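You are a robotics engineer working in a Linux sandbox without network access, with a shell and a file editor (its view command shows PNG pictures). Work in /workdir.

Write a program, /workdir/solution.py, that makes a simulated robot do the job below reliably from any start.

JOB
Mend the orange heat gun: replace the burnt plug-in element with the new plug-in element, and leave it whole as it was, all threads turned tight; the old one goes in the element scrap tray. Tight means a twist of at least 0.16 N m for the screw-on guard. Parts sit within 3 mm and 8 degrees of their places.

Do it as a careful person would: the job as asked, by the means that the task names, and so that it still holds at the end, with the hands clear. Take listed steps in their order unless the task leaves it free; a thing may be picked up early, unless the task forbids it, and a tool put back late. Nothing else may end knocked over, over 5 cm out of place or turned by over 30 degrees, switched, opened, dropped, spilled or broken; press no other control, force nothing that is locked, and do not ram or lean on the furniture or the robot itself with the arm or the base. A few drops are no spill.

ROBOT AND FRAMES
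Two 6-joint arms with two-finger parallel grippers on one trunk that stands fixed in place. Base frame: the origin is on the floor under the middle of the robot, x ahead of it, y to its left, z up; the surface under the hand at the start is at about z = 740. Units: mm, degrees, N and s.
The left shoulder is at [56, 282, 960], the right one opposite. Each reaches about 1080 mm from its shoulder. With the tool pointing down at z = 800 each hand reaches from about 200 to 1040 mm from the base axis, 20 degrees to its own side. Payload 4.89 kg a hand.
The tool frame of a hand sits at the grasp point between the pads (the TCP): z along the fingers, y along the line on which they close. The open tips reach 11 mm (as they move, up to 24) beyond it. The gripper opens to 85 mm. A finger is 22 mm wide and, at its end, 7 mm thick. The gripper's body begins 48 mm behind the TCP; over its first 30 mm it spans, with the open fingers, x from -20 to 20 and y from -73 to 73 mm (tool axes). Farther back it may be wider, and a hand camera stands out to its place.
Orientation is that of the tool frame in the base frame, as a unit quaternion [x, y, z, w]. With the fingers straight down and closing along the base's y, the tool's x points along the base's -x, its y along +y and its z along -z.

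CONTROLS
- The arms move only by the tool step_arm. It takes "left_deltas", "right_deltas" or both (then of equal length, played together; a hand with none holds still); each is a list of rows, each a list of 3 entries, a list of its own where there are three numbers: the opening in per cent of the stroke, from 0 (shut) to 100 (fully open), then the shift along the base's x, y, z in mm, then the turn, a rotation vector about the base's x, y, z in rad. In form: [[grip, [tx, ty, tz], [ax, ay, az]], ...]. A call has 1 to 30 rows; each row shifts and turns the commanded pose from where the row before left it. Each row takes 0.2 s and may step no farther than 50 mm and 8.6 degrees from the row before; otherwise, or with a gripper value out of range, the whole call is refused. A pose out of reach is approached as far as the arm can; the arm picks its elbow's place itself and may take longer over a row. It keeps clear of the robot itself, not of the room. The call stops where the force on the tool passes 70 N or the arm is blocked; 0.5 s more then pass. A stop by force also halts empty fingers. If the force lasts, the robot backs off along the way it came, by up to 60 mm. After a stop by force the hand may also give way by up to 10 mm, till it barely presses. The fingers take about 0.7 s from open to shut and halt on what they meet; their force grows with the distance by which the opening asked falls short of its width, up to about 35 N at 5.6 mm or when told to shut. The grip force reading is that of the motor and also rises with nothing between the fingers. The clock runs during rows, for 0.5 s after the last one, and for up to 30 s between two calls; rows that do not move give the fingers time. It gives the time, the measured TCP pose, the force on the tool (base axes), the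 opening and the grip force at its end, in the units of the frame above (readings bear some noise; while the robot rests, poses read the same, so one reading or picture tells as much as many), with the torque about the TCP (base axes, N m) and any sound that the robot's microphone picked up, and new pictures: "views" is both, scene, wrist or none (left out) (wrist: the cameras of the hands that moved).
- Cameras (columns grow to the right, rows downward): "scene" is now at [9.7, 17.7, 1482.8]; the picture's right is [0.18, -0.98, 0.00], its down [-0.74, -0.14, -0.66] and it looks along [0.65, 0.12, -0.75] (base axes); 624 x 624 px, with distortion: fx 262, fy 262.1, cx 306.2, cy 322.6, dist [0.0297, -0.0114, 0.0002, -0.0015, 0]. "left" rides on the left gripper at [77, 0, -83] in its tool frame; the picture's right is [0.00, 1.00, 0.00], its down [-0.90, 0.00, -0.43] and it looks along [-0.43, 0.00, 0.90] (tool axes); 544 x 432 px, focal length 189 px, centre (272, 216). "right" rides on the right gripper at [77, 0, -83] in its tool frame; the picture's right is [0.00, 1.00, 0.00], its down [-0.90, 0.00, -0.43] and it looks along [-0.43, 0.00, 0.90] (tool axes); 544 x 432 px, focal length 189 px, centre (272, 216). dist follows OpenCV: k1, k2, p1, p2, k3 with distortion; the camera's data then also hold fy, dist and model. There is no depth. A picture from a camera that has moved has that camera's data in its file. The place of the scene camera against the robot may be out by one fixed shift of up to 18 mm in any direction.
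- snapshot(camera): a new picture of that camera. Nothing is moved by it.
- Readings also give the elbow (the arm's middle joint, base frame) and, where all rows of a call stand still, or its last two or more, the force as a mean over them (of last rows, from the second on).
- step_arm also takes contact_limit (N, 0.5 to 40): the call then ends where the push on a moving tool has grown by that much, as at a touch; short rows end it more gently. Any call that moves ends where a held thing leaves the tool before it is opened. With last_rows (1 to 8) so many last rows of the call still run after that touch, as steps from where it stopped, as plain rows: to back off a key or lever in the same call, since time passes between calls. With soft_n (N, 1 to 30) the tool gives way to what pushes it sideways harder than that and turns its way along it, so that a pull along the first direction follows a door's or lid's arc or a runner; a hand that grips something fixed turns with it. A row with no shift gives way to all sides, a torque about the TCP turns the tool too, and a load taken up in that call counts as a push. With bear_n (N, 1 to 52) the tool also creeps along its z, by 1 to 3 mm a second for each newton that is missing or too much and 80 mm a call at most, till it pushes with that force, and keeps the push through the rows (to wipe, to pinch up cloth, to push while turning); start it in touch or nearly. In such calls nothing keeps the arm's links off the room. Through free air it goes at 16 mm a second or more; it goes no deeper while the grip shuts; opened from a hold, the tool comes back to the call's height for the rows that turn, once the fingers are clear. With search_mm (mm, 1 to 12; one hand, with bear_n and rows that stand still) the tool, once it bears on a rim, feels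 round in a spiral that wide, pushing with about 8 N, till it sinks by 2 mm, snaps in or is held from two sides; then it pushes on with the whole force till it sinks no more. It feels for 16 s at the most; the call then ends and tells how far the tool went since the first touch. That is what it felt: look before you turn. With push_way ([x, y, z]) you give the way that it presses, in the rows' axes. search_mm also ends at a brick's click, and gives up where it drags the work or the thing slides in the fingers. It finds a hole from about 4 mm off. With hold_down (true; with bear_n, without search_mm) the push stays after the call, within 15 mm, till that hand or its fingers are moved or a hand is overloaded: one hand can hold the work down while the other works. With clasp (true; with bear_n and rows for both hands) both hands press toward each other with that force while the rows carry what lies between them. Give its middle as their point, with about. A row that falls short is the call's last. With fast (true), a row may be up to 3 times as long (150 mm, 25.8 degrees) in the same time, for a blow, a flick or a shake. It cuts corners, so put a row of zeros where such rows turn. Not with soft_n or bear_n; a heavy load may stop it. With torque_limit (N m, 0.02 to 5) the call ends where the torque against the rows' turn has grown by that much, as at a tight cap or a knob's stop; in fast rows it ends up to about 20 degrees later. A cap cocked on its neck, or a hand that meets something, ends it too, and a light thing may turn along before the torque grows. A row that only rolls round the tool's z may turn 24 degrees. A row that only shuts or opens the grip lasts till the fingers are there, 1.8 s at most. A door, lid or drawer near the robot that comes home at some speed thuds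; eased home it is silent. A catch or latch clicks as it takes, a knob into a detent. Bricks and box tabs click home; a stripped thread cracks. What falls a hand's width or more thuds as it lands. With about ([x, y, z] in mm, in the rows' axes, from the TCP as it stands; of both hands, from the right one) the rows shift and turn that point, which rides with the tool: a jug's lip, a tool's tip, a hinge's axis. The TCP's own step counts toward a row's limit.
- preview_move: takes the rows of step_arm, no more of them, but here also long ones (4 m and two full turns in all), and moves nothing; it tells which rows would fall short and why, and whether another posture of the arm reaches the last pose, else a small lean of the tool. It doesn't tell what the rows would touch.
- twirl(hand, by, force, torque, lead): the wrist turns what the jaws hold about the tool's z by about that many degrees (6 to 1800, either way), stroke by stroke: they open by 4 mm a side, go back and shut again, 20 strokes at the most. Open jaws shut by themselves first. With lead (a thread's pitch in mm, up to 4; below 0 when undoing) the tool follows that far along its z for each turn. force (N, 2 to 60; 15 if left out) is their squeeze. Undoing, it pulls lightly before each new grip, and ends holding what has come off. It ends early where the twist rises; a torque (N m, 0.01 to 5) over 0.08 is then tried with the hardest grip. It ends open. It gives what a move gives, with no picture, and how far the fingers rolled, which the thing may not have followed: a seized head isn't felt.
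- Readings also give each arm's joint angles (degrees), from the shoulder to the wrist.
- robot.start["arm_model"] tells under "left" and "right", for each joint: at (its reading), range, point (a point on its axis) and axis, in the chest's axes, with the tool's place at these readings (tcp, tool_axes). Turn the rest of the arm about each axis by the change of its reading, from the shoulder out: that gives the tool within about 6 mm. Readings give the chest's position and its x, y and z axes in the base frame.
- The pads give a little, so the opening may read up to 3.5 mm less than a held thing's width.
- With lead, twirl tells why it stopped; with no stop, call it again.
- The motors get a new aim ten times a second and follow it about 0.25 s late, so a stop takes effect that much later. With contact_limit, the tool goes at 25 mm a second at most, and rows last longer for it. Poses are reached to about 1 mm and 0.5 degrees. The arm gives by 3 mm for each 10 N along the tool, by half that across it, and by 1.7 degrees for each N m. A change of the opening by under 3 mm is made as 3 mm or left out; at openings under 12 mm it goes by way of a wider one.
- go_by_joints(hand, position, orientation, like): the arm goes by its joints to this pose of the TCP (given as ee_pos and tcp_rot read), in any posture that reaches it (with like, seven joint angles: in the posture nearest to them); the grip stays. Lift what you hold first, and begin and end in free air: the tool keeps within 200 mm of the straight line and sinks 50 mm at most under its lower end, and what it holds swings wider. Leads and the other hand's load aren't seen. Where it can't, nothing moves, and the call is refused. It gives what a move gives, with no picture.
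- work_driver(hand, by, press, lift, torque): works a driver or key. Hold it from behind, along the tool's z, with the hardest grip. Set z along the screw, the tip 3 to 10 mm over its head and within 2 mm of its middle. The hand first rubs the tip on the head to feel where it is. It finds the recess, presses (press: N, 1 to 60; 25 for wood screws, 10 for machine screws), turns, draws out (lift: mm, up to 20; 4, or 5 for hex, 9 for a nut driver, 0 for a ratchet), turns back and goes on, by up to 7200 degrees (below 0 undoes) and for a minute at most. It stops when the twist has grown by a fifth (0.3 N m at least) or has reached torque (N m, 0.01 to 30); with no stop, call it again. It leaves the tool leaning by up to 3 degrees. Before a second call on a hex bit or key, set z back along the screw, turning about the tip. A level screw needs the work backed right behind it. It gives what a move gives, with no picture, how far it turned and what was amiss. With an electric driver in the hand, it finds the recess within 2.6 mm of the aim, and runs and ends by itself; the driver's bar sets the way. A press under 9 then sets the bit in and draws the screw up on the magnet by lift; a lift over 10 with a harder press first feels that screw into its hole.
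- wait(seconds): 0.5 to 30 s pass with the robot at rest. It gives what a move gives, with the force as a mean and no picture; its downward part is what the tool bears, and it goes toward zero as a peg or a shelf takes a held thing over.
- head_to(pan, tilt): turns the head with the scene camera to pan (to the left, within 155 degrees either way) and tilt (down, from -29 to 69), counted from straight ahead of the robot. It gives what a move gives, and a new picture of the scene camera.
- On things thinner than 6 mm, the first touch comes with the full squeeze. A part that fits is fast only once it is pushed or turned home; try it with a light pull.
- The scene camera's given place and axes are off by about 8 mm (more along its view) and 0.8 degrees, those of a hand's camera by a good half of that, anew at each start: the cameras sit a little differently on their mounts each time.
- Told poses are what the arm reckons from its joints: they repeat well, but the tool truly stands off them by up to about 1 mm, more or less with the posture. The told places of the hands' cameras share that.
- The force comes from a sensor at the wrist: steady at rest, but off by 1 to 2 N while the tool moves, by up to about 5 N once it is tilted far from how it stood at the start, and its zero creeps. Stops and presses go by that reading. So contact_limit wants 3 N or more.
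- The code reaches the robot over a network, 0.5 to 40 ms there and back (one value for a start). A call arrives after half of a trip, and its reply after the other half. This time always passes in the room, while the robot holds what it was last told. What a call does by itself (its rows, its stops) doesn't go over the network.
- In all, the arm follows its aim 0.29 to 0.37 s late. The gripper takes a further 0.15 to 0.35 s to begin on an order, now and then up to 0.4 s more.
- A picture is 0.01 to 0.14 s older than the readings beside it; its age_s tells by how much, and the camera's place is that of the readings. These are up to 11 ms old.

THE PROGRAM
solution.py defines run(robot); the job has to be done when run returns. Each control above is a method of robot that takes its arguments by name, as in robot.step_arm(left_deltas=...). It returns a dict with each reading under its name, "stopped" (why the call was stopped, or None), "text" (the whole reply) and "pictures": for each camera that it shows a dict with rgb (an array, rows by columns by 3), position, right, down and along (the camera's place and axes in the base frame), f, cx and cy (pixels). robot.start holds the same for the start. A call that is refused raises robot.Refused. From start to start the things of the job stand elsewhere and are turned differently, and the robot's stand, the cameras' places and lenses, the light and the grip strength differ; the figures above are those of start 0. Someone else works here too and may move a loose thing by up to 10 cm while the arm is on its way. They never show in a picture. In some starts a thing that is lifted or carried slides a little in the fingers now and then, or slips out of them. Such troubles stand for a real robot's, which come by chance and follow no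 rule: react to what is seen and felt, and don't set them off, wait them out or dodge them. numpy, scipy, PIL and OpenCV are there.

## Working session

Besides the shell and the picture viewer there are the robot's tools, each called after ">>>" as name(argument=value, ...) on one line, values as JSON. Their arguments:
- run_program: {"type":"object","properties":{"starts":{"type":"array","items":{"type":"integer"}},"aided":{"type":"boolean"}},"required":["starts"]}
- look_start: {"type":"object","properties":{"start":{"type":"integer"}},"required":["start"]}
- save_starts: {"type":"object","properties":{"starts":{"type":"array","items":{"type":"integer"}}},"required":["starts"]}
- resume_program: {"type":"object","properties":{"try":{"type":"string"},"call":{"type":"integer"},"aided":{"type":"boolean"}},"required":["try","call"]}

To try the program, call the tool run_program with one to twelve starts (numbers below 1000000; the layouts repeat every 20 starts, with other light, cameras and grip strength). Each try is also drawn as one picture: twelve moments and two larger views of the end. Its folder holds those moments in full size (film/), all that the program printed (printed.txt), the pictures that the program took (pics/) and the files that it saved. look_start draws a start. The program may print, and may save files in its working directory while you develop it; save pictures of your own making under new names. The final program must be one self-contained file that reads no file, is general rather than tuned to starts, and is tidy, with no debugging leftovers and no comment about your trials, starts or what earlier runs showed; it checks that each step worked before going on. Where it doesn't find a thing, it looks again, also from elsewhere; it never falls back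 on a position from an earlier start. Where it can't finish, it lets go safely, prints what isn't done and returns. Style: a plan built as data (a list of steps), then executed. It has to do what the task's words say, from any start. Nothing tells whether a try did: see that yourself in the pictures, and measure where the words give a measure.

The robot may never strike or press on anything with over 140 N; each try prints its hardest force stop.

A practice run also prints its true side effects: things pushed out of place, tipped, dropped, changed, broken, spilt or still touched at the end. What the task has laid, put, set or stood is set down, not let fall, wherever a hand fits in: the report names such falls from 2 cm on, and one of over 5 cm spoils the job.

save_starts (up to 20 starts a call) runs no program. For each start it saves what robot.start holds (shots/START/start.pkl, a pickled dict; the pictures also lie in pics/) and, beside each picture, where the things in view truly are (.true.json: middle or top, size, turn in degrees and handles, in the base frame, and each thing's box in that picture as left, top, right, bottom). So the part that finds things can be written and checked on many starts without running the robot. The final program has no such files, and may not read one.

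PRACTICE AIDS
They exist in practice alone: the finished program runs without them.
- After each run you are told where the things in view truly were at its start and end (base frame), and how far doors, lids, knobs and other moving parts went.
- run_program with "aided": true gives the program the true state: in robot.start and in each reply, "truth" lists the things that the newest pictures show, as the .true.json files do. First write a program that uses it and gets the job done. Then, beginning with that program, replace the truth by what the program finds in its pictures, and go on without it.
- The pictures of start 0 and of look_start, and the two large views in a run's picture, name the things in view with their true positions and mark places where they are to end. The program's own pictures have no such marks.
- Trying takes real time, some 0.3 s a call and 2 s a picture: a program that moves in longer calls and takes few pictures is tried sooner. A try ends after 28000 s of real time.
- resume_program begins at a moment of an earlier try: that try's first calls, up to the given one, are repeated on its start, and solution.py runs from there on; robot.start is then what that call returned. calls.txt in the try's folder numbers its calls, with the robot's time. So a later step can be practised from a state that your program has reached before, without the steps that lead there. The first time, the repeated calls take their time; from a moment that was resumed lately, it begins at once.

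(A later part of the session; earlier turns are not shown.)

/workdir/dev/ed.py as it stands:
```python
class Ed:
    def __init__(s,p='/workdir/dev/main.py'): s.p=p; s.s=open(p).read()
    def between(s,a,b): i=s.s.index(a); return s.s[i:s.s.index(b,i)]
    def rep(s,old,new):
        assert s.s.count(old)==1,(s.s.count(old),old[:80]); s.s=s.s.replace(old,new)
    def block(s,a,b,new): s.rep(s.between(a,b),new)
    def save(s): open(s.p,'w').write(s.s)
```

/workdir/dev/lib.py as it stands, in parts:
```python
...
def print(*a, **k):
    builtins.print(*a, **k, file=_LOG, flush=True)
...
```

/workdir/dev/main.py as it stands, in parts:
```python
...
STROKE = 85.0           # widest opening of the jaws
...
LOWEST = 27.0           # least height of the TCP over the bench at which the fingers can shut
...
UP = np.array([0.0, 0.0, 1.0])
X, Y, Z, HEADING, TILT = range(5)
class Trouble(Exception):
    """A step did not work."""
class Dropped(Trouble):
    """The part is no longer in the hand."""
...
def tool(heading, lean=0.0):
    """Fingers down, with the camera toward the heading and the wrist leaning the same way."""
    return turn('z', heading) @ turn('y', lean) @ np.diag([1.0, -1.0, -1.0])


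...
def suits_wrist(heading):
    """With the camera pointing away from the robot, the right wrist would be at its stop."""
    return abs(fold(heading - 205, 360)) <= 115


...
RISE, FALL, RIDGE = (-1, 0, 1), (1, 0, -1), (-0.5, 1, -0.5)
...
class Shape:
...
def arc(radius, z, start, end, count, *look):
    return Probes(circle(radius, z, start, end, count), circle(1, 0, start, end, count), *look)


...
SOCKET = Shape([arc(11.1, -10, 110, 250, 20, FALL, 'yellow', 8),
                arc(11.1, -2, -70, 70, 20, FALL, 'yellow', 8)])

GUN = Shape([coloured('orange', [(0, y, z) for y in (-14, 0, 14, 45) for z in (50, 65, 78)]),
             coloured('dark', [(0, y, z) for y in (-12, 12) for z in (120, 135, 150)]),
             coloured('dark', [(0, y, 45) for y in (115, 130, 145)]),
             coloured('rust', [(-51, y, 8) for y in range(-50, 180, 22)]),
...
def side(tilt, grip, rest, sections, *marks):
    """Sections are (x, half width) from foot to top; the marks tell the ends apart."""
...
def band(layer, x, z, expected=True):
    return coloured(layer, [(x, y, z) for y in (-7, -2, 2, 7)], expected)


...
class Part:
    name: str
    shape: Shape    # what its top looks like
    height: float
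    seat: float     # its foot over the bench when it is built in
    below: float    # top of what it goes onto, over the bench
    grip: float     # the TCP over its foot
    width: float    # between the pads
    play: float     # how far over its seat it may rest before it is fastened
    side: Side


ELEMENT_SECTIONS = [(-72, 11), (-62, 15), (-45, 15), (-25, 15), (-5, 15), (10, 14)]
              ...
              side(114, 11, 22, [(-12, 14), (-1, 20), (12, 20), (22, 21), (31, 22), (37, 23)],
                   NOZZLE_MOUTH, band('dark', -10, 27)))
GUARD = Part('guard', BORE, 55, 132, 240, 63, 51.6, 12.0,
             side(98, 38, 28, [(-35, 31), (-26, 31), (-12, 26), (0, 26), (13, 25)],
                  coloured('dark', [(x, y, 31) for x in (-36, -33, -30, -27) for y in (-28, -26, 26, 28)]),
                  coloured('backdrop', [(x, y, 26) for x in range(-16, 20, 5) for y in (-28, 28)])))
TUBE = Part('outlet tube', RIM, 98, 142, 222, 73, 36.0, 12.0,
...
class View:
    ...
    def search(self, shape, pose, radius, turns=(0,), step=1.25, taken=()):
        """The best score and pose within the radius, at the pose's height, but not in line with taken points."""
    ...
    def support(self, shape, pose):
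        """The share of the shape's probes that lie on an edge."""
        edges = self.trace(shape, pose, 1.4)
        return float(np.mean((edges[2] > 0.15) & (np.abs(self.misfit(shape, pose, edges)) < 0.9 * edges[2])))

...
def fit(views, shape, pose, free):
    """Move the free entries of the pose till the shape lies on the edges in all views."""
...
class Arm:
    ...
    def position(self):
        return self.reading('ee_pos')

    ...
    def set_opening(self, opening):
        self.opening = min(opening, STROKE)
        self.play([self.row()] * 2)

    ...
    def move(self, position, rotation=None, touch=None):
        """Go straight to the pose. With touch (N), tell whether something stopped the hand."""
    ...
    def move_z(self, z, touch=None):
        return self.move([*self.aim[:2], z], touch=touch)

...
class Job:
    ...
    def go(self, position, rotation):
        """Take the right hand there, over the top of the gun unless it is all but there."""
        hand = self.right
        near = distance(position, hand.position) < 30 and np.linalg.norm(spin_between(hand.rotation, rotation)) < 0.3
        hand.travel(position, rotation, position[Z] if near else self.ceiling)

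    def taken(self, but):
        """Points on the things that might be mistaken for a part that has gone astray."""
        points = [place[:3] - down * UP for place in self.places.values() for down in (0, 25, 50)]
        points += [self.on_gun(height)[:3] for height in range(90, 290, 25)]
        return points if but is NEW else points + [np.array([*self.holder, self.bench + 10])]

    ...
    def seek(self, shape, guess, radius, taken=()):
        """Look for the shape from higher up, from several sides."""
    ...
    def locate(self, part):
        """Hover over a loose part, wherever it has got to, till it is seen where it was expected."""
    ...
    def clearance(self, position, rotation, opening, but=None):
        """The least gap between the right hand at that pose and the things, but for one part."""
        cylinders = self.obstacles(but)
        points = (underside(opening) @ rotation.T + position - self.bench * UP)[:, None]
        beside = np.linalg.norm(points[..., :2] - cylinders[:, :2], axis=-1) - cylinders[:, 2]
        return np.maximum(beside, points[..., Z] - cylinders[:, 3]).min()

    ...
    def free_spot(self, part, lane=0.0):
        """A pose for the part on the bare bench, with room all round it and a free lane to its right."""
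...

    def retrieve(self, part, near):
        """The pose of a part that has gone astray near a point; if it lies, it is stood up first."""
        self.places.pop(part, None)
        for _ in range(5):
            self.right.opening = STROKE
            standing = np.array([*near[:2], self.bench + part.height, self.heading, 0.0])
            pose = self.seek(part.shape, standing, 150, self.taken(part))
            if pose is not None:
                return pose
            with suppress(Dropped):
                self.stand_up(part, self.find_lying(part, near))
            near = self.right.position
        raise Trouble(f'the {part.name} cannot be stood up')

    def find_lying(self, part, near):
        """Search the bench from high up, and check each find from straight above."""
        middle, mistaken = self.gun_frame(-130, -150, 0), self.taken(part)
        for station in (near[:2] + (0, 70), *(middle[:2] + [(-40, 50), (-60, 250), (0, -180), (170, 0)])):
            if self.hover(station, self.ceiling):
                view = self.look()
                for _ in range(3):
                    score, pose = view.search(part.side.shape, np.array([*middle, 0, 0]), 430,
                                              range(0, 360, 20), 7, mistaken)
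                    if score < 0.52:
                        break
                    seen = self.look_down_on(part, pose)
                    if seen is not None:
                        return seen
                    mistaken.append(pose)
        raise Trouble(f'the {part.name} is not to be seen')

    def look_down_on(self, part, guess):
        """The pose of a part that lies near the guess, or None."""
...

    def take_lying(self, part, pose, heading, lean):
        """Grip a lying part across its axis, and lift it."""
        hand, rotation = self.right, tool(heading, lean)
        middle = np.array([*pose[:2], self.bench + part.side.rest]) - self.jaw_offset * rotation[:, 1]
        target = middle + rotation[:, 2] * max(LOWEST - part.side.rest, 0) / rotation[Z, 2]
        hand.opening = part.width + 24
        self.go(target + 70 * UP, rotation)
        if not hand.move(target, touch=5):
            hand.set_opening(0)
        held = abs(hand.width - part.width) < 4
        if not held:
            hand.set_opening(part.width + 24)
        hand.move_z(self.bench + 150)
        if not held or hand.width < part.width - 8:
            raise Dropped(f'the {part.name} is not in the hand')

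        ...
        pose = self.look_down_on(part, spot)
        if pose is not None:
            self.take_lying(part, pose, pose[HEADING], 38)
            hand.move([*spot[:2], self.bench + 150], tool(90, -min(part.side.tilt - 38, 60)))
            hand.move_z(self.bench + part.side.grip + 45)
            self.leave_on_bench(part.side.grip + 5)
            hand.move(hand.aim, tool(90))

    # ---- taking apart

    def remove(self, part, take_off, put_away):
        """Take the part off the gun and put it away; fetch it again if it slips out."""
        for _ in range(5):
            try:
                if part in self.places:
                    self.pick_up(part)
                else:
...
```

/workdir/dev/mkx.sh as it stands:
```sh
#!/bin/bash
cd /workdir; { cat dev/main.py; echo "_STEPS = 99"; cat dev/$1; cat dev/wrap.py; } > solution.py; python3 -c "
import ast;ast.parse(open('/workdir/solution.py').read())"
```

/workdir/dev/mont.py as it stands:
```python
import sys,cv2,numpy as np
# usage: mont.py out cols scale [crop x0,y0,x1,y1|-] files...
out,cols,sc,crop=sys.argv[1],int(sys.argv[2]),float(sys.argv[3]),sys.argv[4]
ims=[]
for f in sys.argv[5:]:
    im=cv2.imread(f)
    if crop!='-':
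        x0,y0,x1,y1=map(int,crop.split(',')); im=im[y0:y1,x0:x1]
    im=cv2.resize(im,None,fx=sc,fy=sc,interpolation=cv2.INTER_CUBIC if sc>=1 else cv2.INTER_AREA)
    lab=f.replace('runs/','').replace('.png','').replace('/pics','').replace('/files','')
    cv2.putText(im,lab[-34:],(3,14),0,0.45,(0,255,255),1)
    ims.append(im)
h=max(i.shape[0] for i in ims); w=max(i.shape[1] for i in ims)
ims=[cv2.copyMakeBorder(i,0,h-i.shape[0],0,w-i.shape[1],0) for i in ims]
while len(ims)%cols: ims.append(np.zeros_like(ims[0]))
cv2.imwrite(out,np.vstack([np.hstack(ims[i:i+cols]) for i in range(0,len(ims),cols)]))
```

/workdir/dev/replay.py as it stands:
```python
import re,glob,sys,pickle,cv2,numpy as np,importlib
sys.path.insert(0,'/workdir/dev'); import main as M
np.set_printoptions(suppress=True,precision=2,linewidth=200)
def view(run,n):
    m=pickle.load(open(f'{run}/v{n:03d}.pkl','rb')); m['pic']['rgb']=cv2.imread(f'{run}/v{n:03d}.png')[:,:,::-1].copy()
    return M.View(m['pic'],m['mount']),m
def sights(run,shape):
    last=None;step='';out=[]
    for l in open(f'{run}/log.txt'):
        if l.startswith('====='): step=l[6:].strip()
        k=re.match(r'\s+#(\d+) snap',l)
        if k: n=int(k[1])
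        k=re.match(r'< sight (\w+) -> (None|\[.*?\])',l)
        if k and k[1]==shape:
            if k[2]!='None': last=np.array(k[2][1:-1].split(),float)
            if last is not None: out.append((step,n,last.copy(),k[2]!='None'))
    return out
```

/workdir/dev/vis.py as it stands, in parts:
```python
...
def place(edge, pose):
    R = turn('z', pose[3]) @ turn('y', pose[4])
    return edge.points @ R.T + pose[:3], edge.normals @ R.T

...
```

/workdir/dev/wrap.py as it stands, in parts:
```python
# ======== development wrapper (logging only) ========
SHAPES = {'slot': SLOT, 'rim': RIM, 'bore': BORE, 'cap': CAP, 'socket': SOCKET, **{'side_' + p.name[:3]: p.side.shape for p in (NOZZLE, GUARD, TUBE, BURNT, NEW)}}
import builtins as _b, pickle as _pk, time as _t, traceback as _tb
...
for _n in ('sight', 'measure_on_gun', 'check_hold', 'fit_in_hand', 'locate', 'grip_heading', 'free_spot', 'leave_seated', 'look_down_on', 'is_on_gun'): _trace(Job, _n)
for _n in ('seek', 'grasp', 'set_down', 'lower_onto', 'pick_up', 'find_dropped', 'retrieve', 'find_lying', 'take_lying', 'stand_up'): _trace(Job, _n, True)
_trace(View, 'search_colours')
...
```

View /workdir/pics/up1.png

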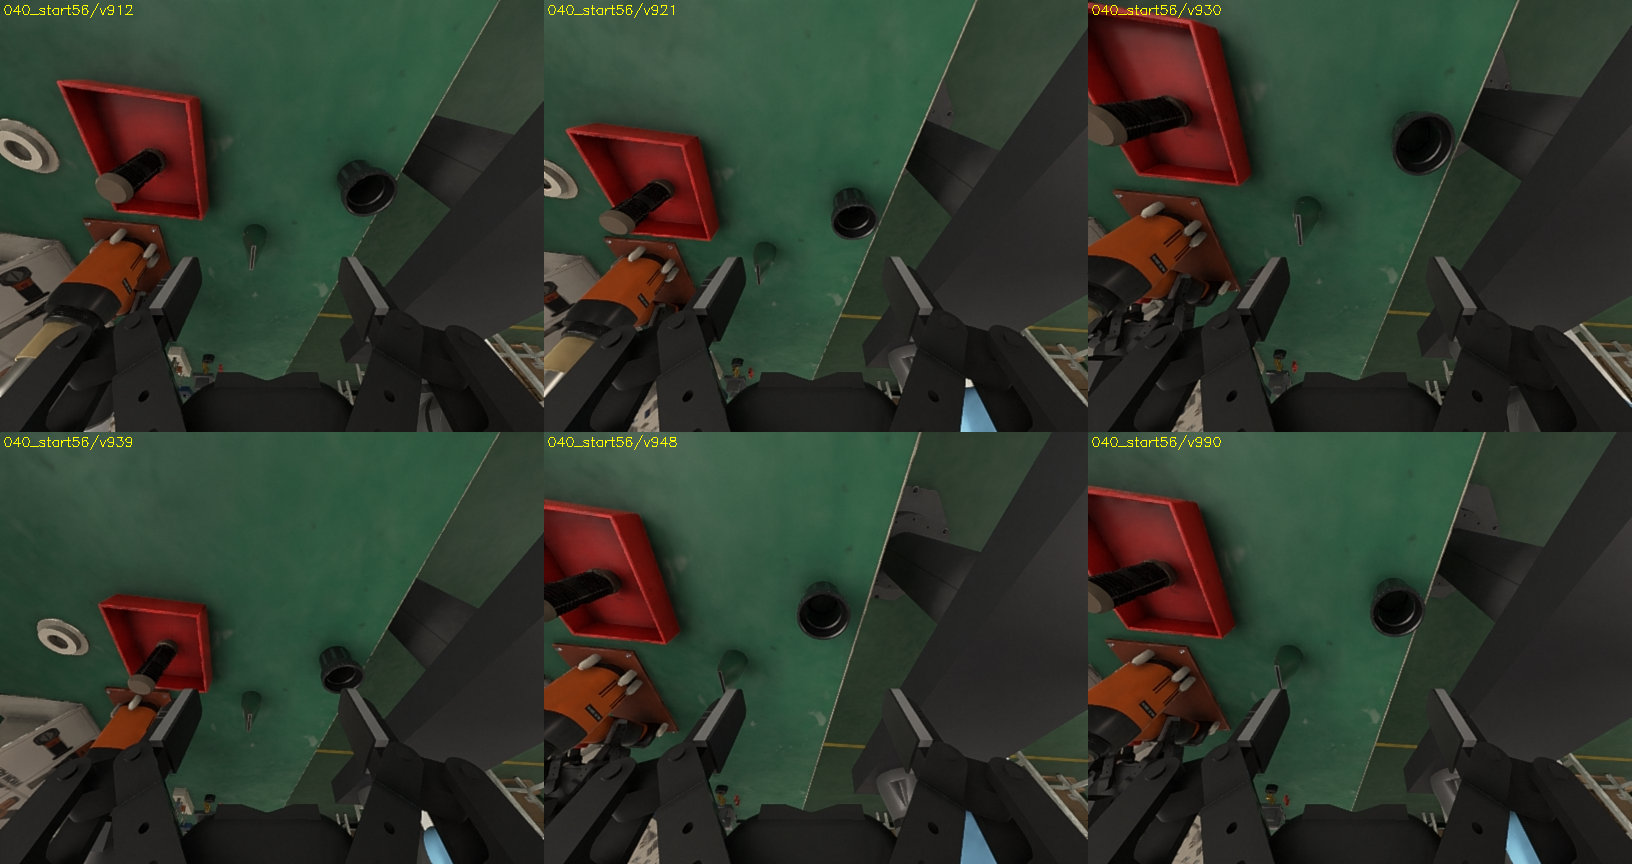

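View /workdir/pics/up2.png

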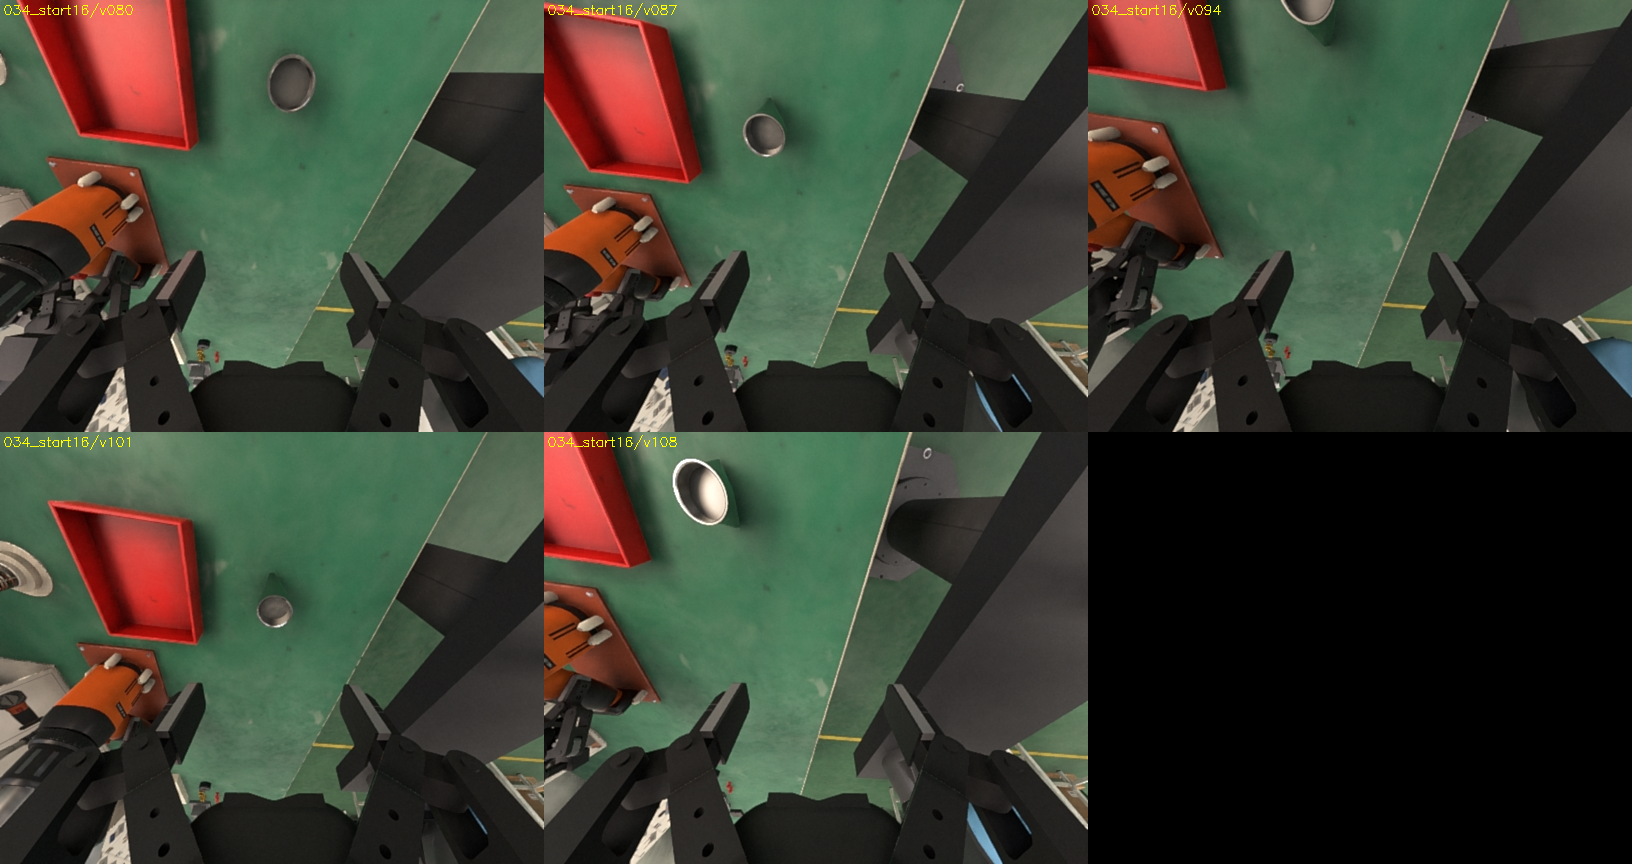

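```bash
cd /workdir; grep -n "^[<>=]" runs/040_start56/log.txt | awk -F: '$1>0' | tail -48 | cut -c1-200; cat runs/040_start56/printed.txt | head -5
python3 dev/mont.py pics/up3.png 3 4 - /dev/null 2>/dev/null; python3 - <<'E'
import cv2,numpy as np
ims=[]
for n,(x,y) in ((912,(367,187)),(921,(310,213)),(930,(334,143)),(939,(342,238)),(948,(279,178))):
    im=cv2.imread(f'/workdir/runs/040_start56/v{n}.png')[y-45:y+45,x-45:x+45]
    ims.append(cv2.resize(cv2.convertScaleAbs(im,alpha=2),None,fx=3.6,fy=3.6,interpolation=cv2.INTER_CUBIC))
cv2.imwrite('/workdir/pics/up3.png',np.hstack(ims))
E
```

```text
1225:< look_down_on guard -> [360.93 -3.87 740. 16. 0. ] T[guard [332, -12, 767] top 795 yaw -94 tilt 180]
1226:< find_lying guard -> [360.93 -3.87 740. 16. 0. ] T[guard [332, -12, 767] top 795 yaw -94 tilt 180]
1227:> stand_up guard [360.93 -3.87 740. 16. 0. ]
1228:< free_spot guard -> [467.25 -25.85 797.39 -82.55 0. ] T[guard [332, -12, 767] top 795 yaw -94 tilt 180]
1229:> take_lying guard [360.93 -3.87 740. 16. 0. ] 196.00 0
1237:> seek bore [360.3 -2.4 797.39 -82.55 0. ] 150
1242:< sight bore -> None
1247:< sight bore -> None
1252:< sight bore -> None
1257:< sight bore -> [322.5 -25.64 797.39 -82.55 0. ] support 0.55
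1262:< sight bore -> None
1263:< seek bore -> None
1264:> find_lying guard [360.3 -2.4 892.7]
1271:< search_colours side_gua -> (0.61 [207.49 70.88 740. 64. 0. ])
1272:< look_down_on guard -> None T[guard [332, -12, 767] top 795 yaw -94 tilt 180]
1277:< search_colours side_gua -> (0.83 [344. 0.55 740. 24. 0. ])
1278:< look_down_on guard -> [344. 0.55 740. 24. 0. ] T[guard [332, -12, 767] top 795 yaw -94 tilt 180]
1279:< find_lying guard -> [344. 0.55 740. 24. 0. ] T[guard [332, -12, 767] top 795 yaw -94 tilt 180]
1280:> stand_up guard [344. 0.55 740. 24. 0. ]
1281:< free_spot guard -> [467.25 -25.85 797.39 -82.55 0. ] T[guard [332, -12, 767] top 795 yaw -94 tilt 180]
1282:> take_lying guard [344. 0.55 740. 24. 0. ] 204.00 0
1290:> seek bore [343.4 1.1 797.39 -82.55 0. ] 150
1295:< sight bore -> None
1300:< sight bore -> None
1305:< sight bore -> None
1310:< sight bore -> None
1315:< sight bore -> None
1316:< seek bore -> None
1317:> find_lying guard [343.4 1.1 892.6]
1323:< search_colours side_gua -> (0.77 [330.45 -13.84 740. 0. 0. ])
1324:< look_down_on guard -> None T[guard [332, -12, 767] top 795 yaw -94 tilt 180]
1329:< search_colours side_gua -> (0.59 [267.46 16.91 740. 120. 0. ])
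1330:< look_down_on guard -> None T[guard [332, -12, 767] top 795 yaw -94 tilt 180]
1335:< search_colours side_gua -> (0.67 [250.55 20.35 740. 272. 0. ])
1336:< look_down_on guard -> None T[guard [332, -12, 767] top 795 yaw -94 tilt 180]
1365:< look_down_on guard -> None T[guard [332, -12, 767] top 795 yaw -94 tilt 180]
1388:< look_down_on guard -> None T[guard [332, -12, 767] top 795 yaw -94 tilt 180]
1413:< look_down_on guard -> None T[guard [332, -12, 767] top 795 yaw -94 tilt 180]
1429:< search_colours side_gua -> (0.61 [239.49 146.28 740. 64. 0. ])
1430:< look_down_on guard -> None T[guard [332, -12, 767] top 795 yaw -94 tilt 180]
1454:< look_down_on guard -> None T[guard [332, -12, 767] top 795 yaw -94 tilt 180]
1468:< look_down_on guard -> None T[guard [332, -12, 767] top 795 yaw -94 tilt 180]
1476:< search_colours side_gua -> (0.77 [332.28 -21.62 740. 344. 0. ])
1477:< look_down_on guard -> None T[guard [332, -12, 767] top 795 yaw -94 tilt 180]
1482:< search_colours side_gua -> (0.68 [ 286.7 -184.48 740. 320. 0. ])
1483:< look_down_on guard -> None T[guard [332, -12, 767] top 795 yaw -94 tilt 180]
1490:< search_colours side_gua -> (0.75 [288.28 136.61 740. 40. 0. ])
1491:< look_down_on guard -> None T[guard [332, -12, 767] top 795 yaw -94 tilt 180]
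Could not screw the guard on tight: the right hand cannot reach [442. 314. 932.].
Not done: screw the guard on tight; push the nozzle on; let go of the gun; check the gun; take the hands away.
```

View /workdir/pics/up3.png

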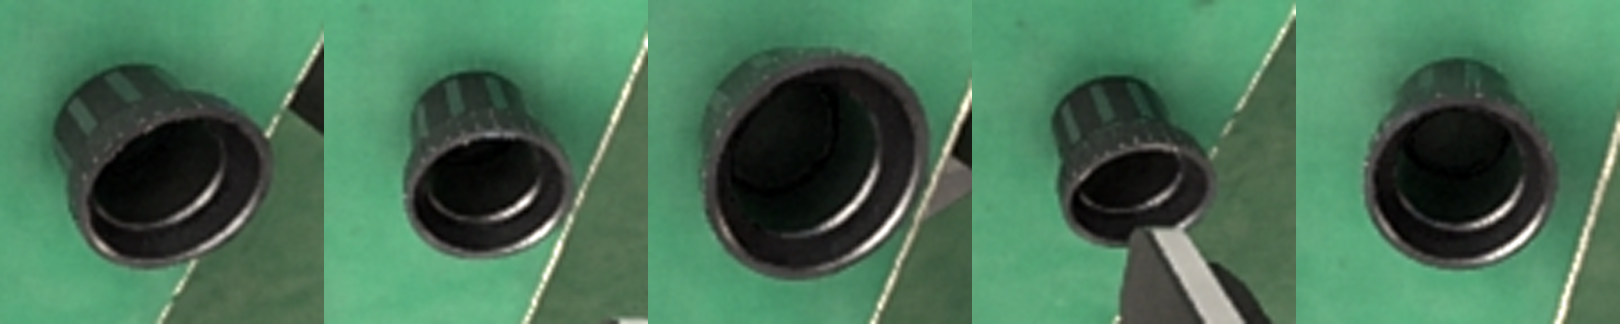

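```bash
cd /workdir; cat > dev/t18.py <<'E'
from replay import *
from main import *
def test(run,ns,shape,guess):
    out=[]
    for n in ns:
        v,m=view(run,n); s,p=v.search(shape,np.array(guess,float),150); p=fit([v],shape,p,(X,Y))
        out.append((s,v.support(shape,p),*p[:2]))
    return np.array(out)
for ri,ro in ((26,30.5),(26.5,31),(27,31),(27.5,31.5),(28,32)):
    sh=Shape([arc(ri,0,0,360,48,RISE,'light',6),arc(ro,-0.5,110,250,16,RISE,'green',6)])
    o=test('/workdir/runs/040_start56',(912,921,930,939,948,990),sh,(400,0,795,0,0)); print(ri,ro,o[:,0],o[:,1],o[:,2:].mean(0),o[:,2:].std(0))
for r in (18.6,19,19.4,19.8):
    sh=Shape([arc(r,0,0,360,60,RIDGE,'light',6,1.6)])
    o=test('/workdir/runs/034_start16',(80,87,101,108),sh,(452,0,798,0,0)); print(r,o[:,0],o[:,1],o[:,2:].mean(0),o[:,2:].std(0))
E
cd dev; python3 t18.py
```

```text
26 30.5 [0.89 0.92 0.79 0.78 0.88 0.9 ] [0.55 0.52 0.45 0.52 0.59 0.62] [344.69 -15.37] [5.1  2.87]
26.5 31 [0.94 0.95 0.91 0.81 0.96 0.95] [0.78 0.75 0.62 0.62 0.62 0.66] [345.31 -14.6 ] [5.29 1.92]
27 31 [0.95 0.96 0.97 0.82 0.98 0.97] [0.83 0.89 0.72 0.78 0.88 0.91] [345.42 -15.46] [5.12 1.86]
27.5 31.5 [0.95 0.96 0.97 0.82 0.98 0.97] [1.   1.   0.98 0.73 0.98 0.98] [345.25 -15.28] [5.03 1.8 ]
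28 32 [0.95 0.96 0.95 0.81 0.98 0.97] [0.72 0.83 0.84 0.64 0.92 0.94] [345.23 -15.05] [4.96 1.79]
18.6 [0.57 0.66 0.66 0.49] [0.53 0.65 0.72 0.53] [452.67 -17.19] [0.84 0.2 ]
19 [0.89 0.93 0.77 0.59] [0.77 0.87 0.92 0.43] [452.2  -16.99] [0.42 0.28]
19.4 [0.98 0.98 0.8  0.93] [0.97 0.87 0.88 0.55] [452.04 -16.69] [0.28 0.18]
19.8 [0.97 0.72 0.77 1.  ] [0.77 0.83 0.78 0.98] [451.86 -16.43] [0.47 0.23]
```

```bash
cd /workdir; cat > dev/t19.py <<'E'
from replay import *
from main import *
G=Shape([arc(27.5,0,0,360,48,RISE,'light',6),arc(31.5,-0.5,110,250,16,RISE,'green',6)])
N=Shape([arc(19.5,0,0,360,60,RIDGE,'light',6,1.6)])
from multiprocessing import Pool
jobs=[]
for run in sorted(glob.glob('/workdir/runs/03[0-9]_*')+glob.glob('/workdir/runs/040_*')):
    try: L=open(run+'/log.txt').read().split('\n')
    except: continue
    g=None
    for l in L:
        k=re.match(r'> seek (slot|bore) \[(.*?)\] 150',l)
        if k: g=(k[1],np.array(k[2].split(),float))
        if l.startswith('< seek'): g=None
        k=re.match(r'\s+#(\d+) snap',l)
        if k and g: jobs.append((run,int(k[1]),*g))
def f(j):
    run,n,s,g=j; v,m=view(run,n); sh=G if s=='bore' else N
    sc,p=v.search(sh,g,150); p=fit([v],sh,p,(X,Y)); return run[14:],n,s,round(float(sc),2),round(v.support(sh,p),2),p[:2].round()
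print(len(jobs))
with Pool(4) as P:
    for r in P.map(f,jobs):
        if r[4]>0.55: print(r)
E
cd dev; time python3 t19.py
```

```text
73
('034_start16', 80, 'slot', 0.95, 0.83, array([452., -16.]))
('034_start16', 87, 'slot', 0.78, 0.85, array([452., -17.]))
('034_start16', 101, 'slot', 0.81, 0.88, array([452., -17.]))
('034_start16', 108, 'slot', 1.0, 0.98, array([452., -17.]))
('040_start56', 912, 'bore', 0.94, 0.84, array([349., -17.]))
('040_start56', 921, 'bore', 0.98, 0.89, array([349., -17.]))
('040_start56', 930, 'bore', 0.97, 0.97, array([349., -17.]))
('040_start56', 939, 'bore', 0.82, 0.72, array([348., -17.]))
('040_start56', 948, 'bore', 0.99, 0.95, array([348., -17.]))
('040_start56', 990, 'bore', 0.97, 0.95, array([335., -12.]))
('040_start56', 999, 'bore', 0.98, 0.94, array([334., -12.]))
('040_start56', 1008, 'bore', 0.98, 0.92, array([334., -12.]))
('040_start56', 1017, 'bore', 0.94, 0.91, array([334., -12.]))
('040_start56', 1026, 'bore', 0.99, 0.98, array([334., -12.]))
('040_start56', 1119, 'bore', 0.97, 0.98, array([320., -15.]))
('040_start56', 1128, 'bore', 0.97, 0.92, array([319., -15.]))
('040_start56', 1137, 'bore', 1.0, 0.86, array([320., -15.]))
('040_start56', 1146, 'bore', 0.96, 0.86, array([319., -15.]))
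('040_start56', 1155, 'bore', 0.99, 0.98, array([319., -15.]))
('040_start56', 1197, 'bore', 0.97, 0.97, array([305., -17.]))
('040_start56', 1206, 'bore', 0.96, 0.95, array([304., -17.]))
('040_start56', 1215, 'bore', 0.98, 0.83, array([304., -17.]))
('040_start56', 1224, 'bore', 0.95, 0.81, array([304., -17.]))
('040_start56', 1233, 'bore', 0.99, 0.98, array([304., -17.]))
real	0m13.244s
user	0m21.698s
sys	0m4.118s
```

```bash
cd /workdir; cat > /tmp/e.py <<'E'
import sys; sys.path.insert(0,'/workdir/dev')
from ed import Ed
e=Ed()
e.rep('''              arc(11.1, -2, -70, 70, 20, FALL, 'yellow', 8)])
''','''              arc(11.1, -2, -70, 70, 20, FALL, 'yellow', 8)])
NOZZLE_FOOT = Shape([arc(19.5, 0, 0, 360, 60, RIDGE, 'light', 6, 1.6)])
GUARD_FOOT = Shape([arc(27.5, 0, 0, 360, 48, RISE, 'light', 6),
                    arc(31.5, -0.5, 110, 250, 16, RISE, 'green', 6)])
''')
e.rep('''    play: float     # how far over its seat it may rest before it is fastened
    side: Side
''','''    play: float     # how far over its seat it may rest before it is fastened
    side: Side
    foot: Shape = None      # what it looks like from below, if it is squat enough to land on its head
''')
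e.rep("""NOZZLE_MOUTH, band('dark', -10, 27)))""","""NOZZLE_MOUTH, band('dark', -10, 27)),
              NOZZLE_FOOT)""")
e.rep("""for y in (-28, 28)])))""","""for y in (-28, 28)])),
             GUARD_FOOT)""")
e.block("    def retrieve(self, part, near):","    def find_lying(",'''    def retrieve(self, part, near):
        """The pose of a part that has gone astray near a point; if it has fallen over, it is stood up first."""
        self.places.pop(part, None)
        for _ in range(6):
            self.right.opening = STROKE
            standing = np.array([*near[:2], self.bench + part.height, self.heading, 0.0])
            pose = self.seek(part.shape, standing, 150, self.taken(part))
            if pose is not None:
                return pose
            upturned = part.foot and self.seek(part.foot, standing, 150, self.taken(part))
            with suppress(Dropped):
                if upturned is None:
                    self.stand_up(part, self.find_lying(part, near))
                else:
                    self.lay_down(part, upturned)
            near = self.right.position
        raise Trouble(f'the {part.name} cannot be stood up')

''')
e.block("    def take_lying(self","    # ---- taking apart",'''    def take_fallen(self, part, place, height, headings, lean=0.0):
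        """Grip a fallen part across its axis and lift it; gives the one of the headings that had most room."""
        hand, opening = self.right, part.width + 26
        middle = np.array([*place[:2], self.bench + height])
        heading = max(headings, key=lambda way: (suits_wrist(way), self.clearance(middle, tool(way, lean), opening)))
        rotation = tool(heading, lean)
        target = middle + rotation @ [0, -self.jaw_offset, max(LOWEST - height, 0) / rotation[Z, 2]]
        hand.opening = opening
        self.go(target + 70 * UP, rotation)
        if not hand.move(target, touch=5):
            hand.set_opening(0)
        held = -4 < hand.width - part.width < 13
        if not held:
            hand.set_opening(opening)
        hand.move_z(self.bench + 150)
        if not held or hand.width < part.width - 8:
            raise Dropped(f'the {part.name} is not in the hand')
        return heading

    def leave_on_bench(self, height):
        """Lower what is held till it touches, with the hand at about that height, and let go of it."""
        hand = self.right
        hand.move_z(self.bench + height + 40)
        hand.move_z(self.bench + height - 15, touch=4)
        hand.set_opening(STROKE)
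        hand.move_z(hand.position[Z] + 110)

    def swing_onto(self, spot, lean, height):
        """Swing what is held by leaning the hand to the right, and leave it on the spot."""
        hand = self.right
        hand.move([*spot[:2], self.bench + 150], tool(90, -lean))
        self.leave_on_bench(height)
        hand.move(hand.aim, tool(90))

    def lay_down(self, part, pose):
        """Tip a part that stands on its head onto its side."""
        spot = self.free_spot(part, lane=200)
        self.take_fallen(part, pose, part.height - 10, range(120, 300, 30))
        self.go(np.array([*spot[:2], self.bench + 150]), tool(90))
        self.swing_onto(spot, 60, 45)

    def stand_up(self, part, pose):
        """Lay the part out with its top to the right, grip it from that side and swing it upright."""
        spot, lying = self.free_spot(part, lane=200), part.side
        heading = self.take_fallen(part, pose, lying.rest, pose[HEADING] + [0, 180])
        self.go(np.array([*spot[:2], self.bench + 150]), tool(heading - pose[HEADING] - 90))
        self.leave_on_bench(LOWEST)
        pose = self.look_down_on(part, spot)
        if pose is not None:
            self.take_fallen(part, pose, lying.rest, [pose[HEADING]], 38)
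            self.swing_onto(spot, min(lying.tilt - 38, 60), lying.grip + 5)

''')
e.save()
e=Ed('/workdir/dev/wrap.py')
e.rep("'take_lying', 'stand_up'","'take_fallen', 'lay_down', 'stand_up'")
e.rep("'socket': SOCKET,","'socket': SOCKET, 'nfoot': NOZZLE_FOOT, 'gfoot': GUARD_FOOT,")
e.save()
E
python3 /tmp/e.py
cat > dev/x_up.py <<'E'

# throwaway: turn the guard and the nozzle onto their heads, to practise the recovery
_todo = {GUARD}; _park = Job.park
def _up(job, part):
    _park(job, part)
    if part not in _todo: return
    _todo.remove(part); hand = job.right
    pose = job.places.pop(part); spot = job.free_spot(part, lane=200)
    job.take_fallen(part, pose, 45, [-90])
    job.go(np.array([*spot[:2], job.bench + 150]), tool(90)); job.swing_onto(spot, 60, 45)
    pose = job.find_lying(part, spot)
    heading = job.take_fallen(part, pose, part.side.rest, pose[HEADING] + [0, 180])
    job.go(np.array([*spot[:2], job.bench + 150]), tool(heading - pose[HEADING] + 90)); job.leave_on_bench(LOWEST)
    pose = job.look_down_on(part, spot)
    job.take_fallen(part, pose, part.side.rest, [pose[HEADING] + 180], 38)
    job.swing_onto(spot, 44, 25)
    job.places[part] = spot
    job.locate(part)
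PLAN = [tuple(_up if x is _park else x for x in s) for s in PLAN]
E
dev/mkx.sh x_up.py; python3 -m pyflakes dev/main.py 2>&1 | head
```

```text
python3.13: No module named pyflakes
```

>>> run_program(starts=[2,16], aided=true)

```text
start 2: the program ran to its end; ended at 971 s after 688 calls; force stops 0; side effects: none; picture: runs/041_start2/film.png
truly, at the start (base frame, mm): flanged outlet tube middle [600.0, 120.0, 931.0], turned -90.0 degrees; new plug-in element middle [680.0, -50.0, 788.0], turned -90.0 degrees; screw-on guard middle [600.0, 120.0, 899.0], turned -90.0 degrees; wide nozzle middle [600.0, 120.0, 991.0], turned -90.0 degrees; element scrap tray top [515.0, -209.0, 744.0], turned -98.0 degrees; element scrap tray middle [515.0, -209.0, 757.0], turned -98.0 degrees
truly, at the end (base frame, mm): flanged outlet tube middle [600.0, 120.0, 931.0], turned -93.0 degrees; new plug-in element middle [601.0, 120.0, 917.0], turned -91.0 degrees; screw-on guard middle [601.0, 120.0, 900.0], turned -99.0 degrees; wide nozzle middle [600.0, 120.0, 991.0], turned -91.0 degrees; burnt plug-in element middle [514.0, -210.0, 789.0], turned -93.0 degrees; element scrap tray top [515.0, -209.0, 744.0], turned -98.0 degrees; stripped gun body middle [601.0, 185.0, 815.0], turned -90.0 degrees; hot end leaflet middle [791.0, 304.0, 873.0], turned -85.0 degrees; element scrap tray middle [515.0, -209.0, 757.0], turned -98.0 degrees; guide pillar middle [605.0, 645.0, 777.0], turned -90.0 degrees
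The heat gun is mended.

start 16: the program ran to its end; ended at 959 s after 700 calls; force stops 0; side effects: none; picture: runs/041_start16/film.png
truly, at the start (base frame, mm): flanged outlet tube middle [700.0, 170.0, 931.0], turned -90.0 degrees; new plug-in element middle [780.0, 0.0, 788.0], turned -90.0 degrees; screw-on guard middle [700.0, 170.0, 899.0], turned -90.0 degrees; wide nozzle middle [700.0, 170.0, 991.0], turned -90.0 degrees; element scrap tray top [614.0, -12.0, 744.0], turned 90.0 degrees
truly, at the end (base frame, mm): flanged outlet tube middle [700.0, 170.0, 931.0], turned -89.0 degrees; new plug-in element middle [699.0, 170.0, 917.0], turned -90.0 degrees; screw-on guard middle [699.0, 170.0, 900.0], turned 140.0 degrees; wide nozzle middle [700.0, 170.0, 991.0], turned -89.0 degrees; burnt plug-in element middle [614.0, -12.0, 789.0], turned -90.0 degrees; element scrap tray top [614.0, -12.0, 744.0], turned 90.0 degrees; stripped gun body middle [700.0, 235.0, 815.0], turned -90.0 degrees; hot end leaflet middle [939.0, 375.0, 873.0], turned -95.0 degrees; element scrap tray middle [614.0, -12.0, 757.0], turned 90.0 degrees; guide pillar middle [705.0, 695.0, 777.0], turned -90.0 degrees
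The heat gun is mended.
```

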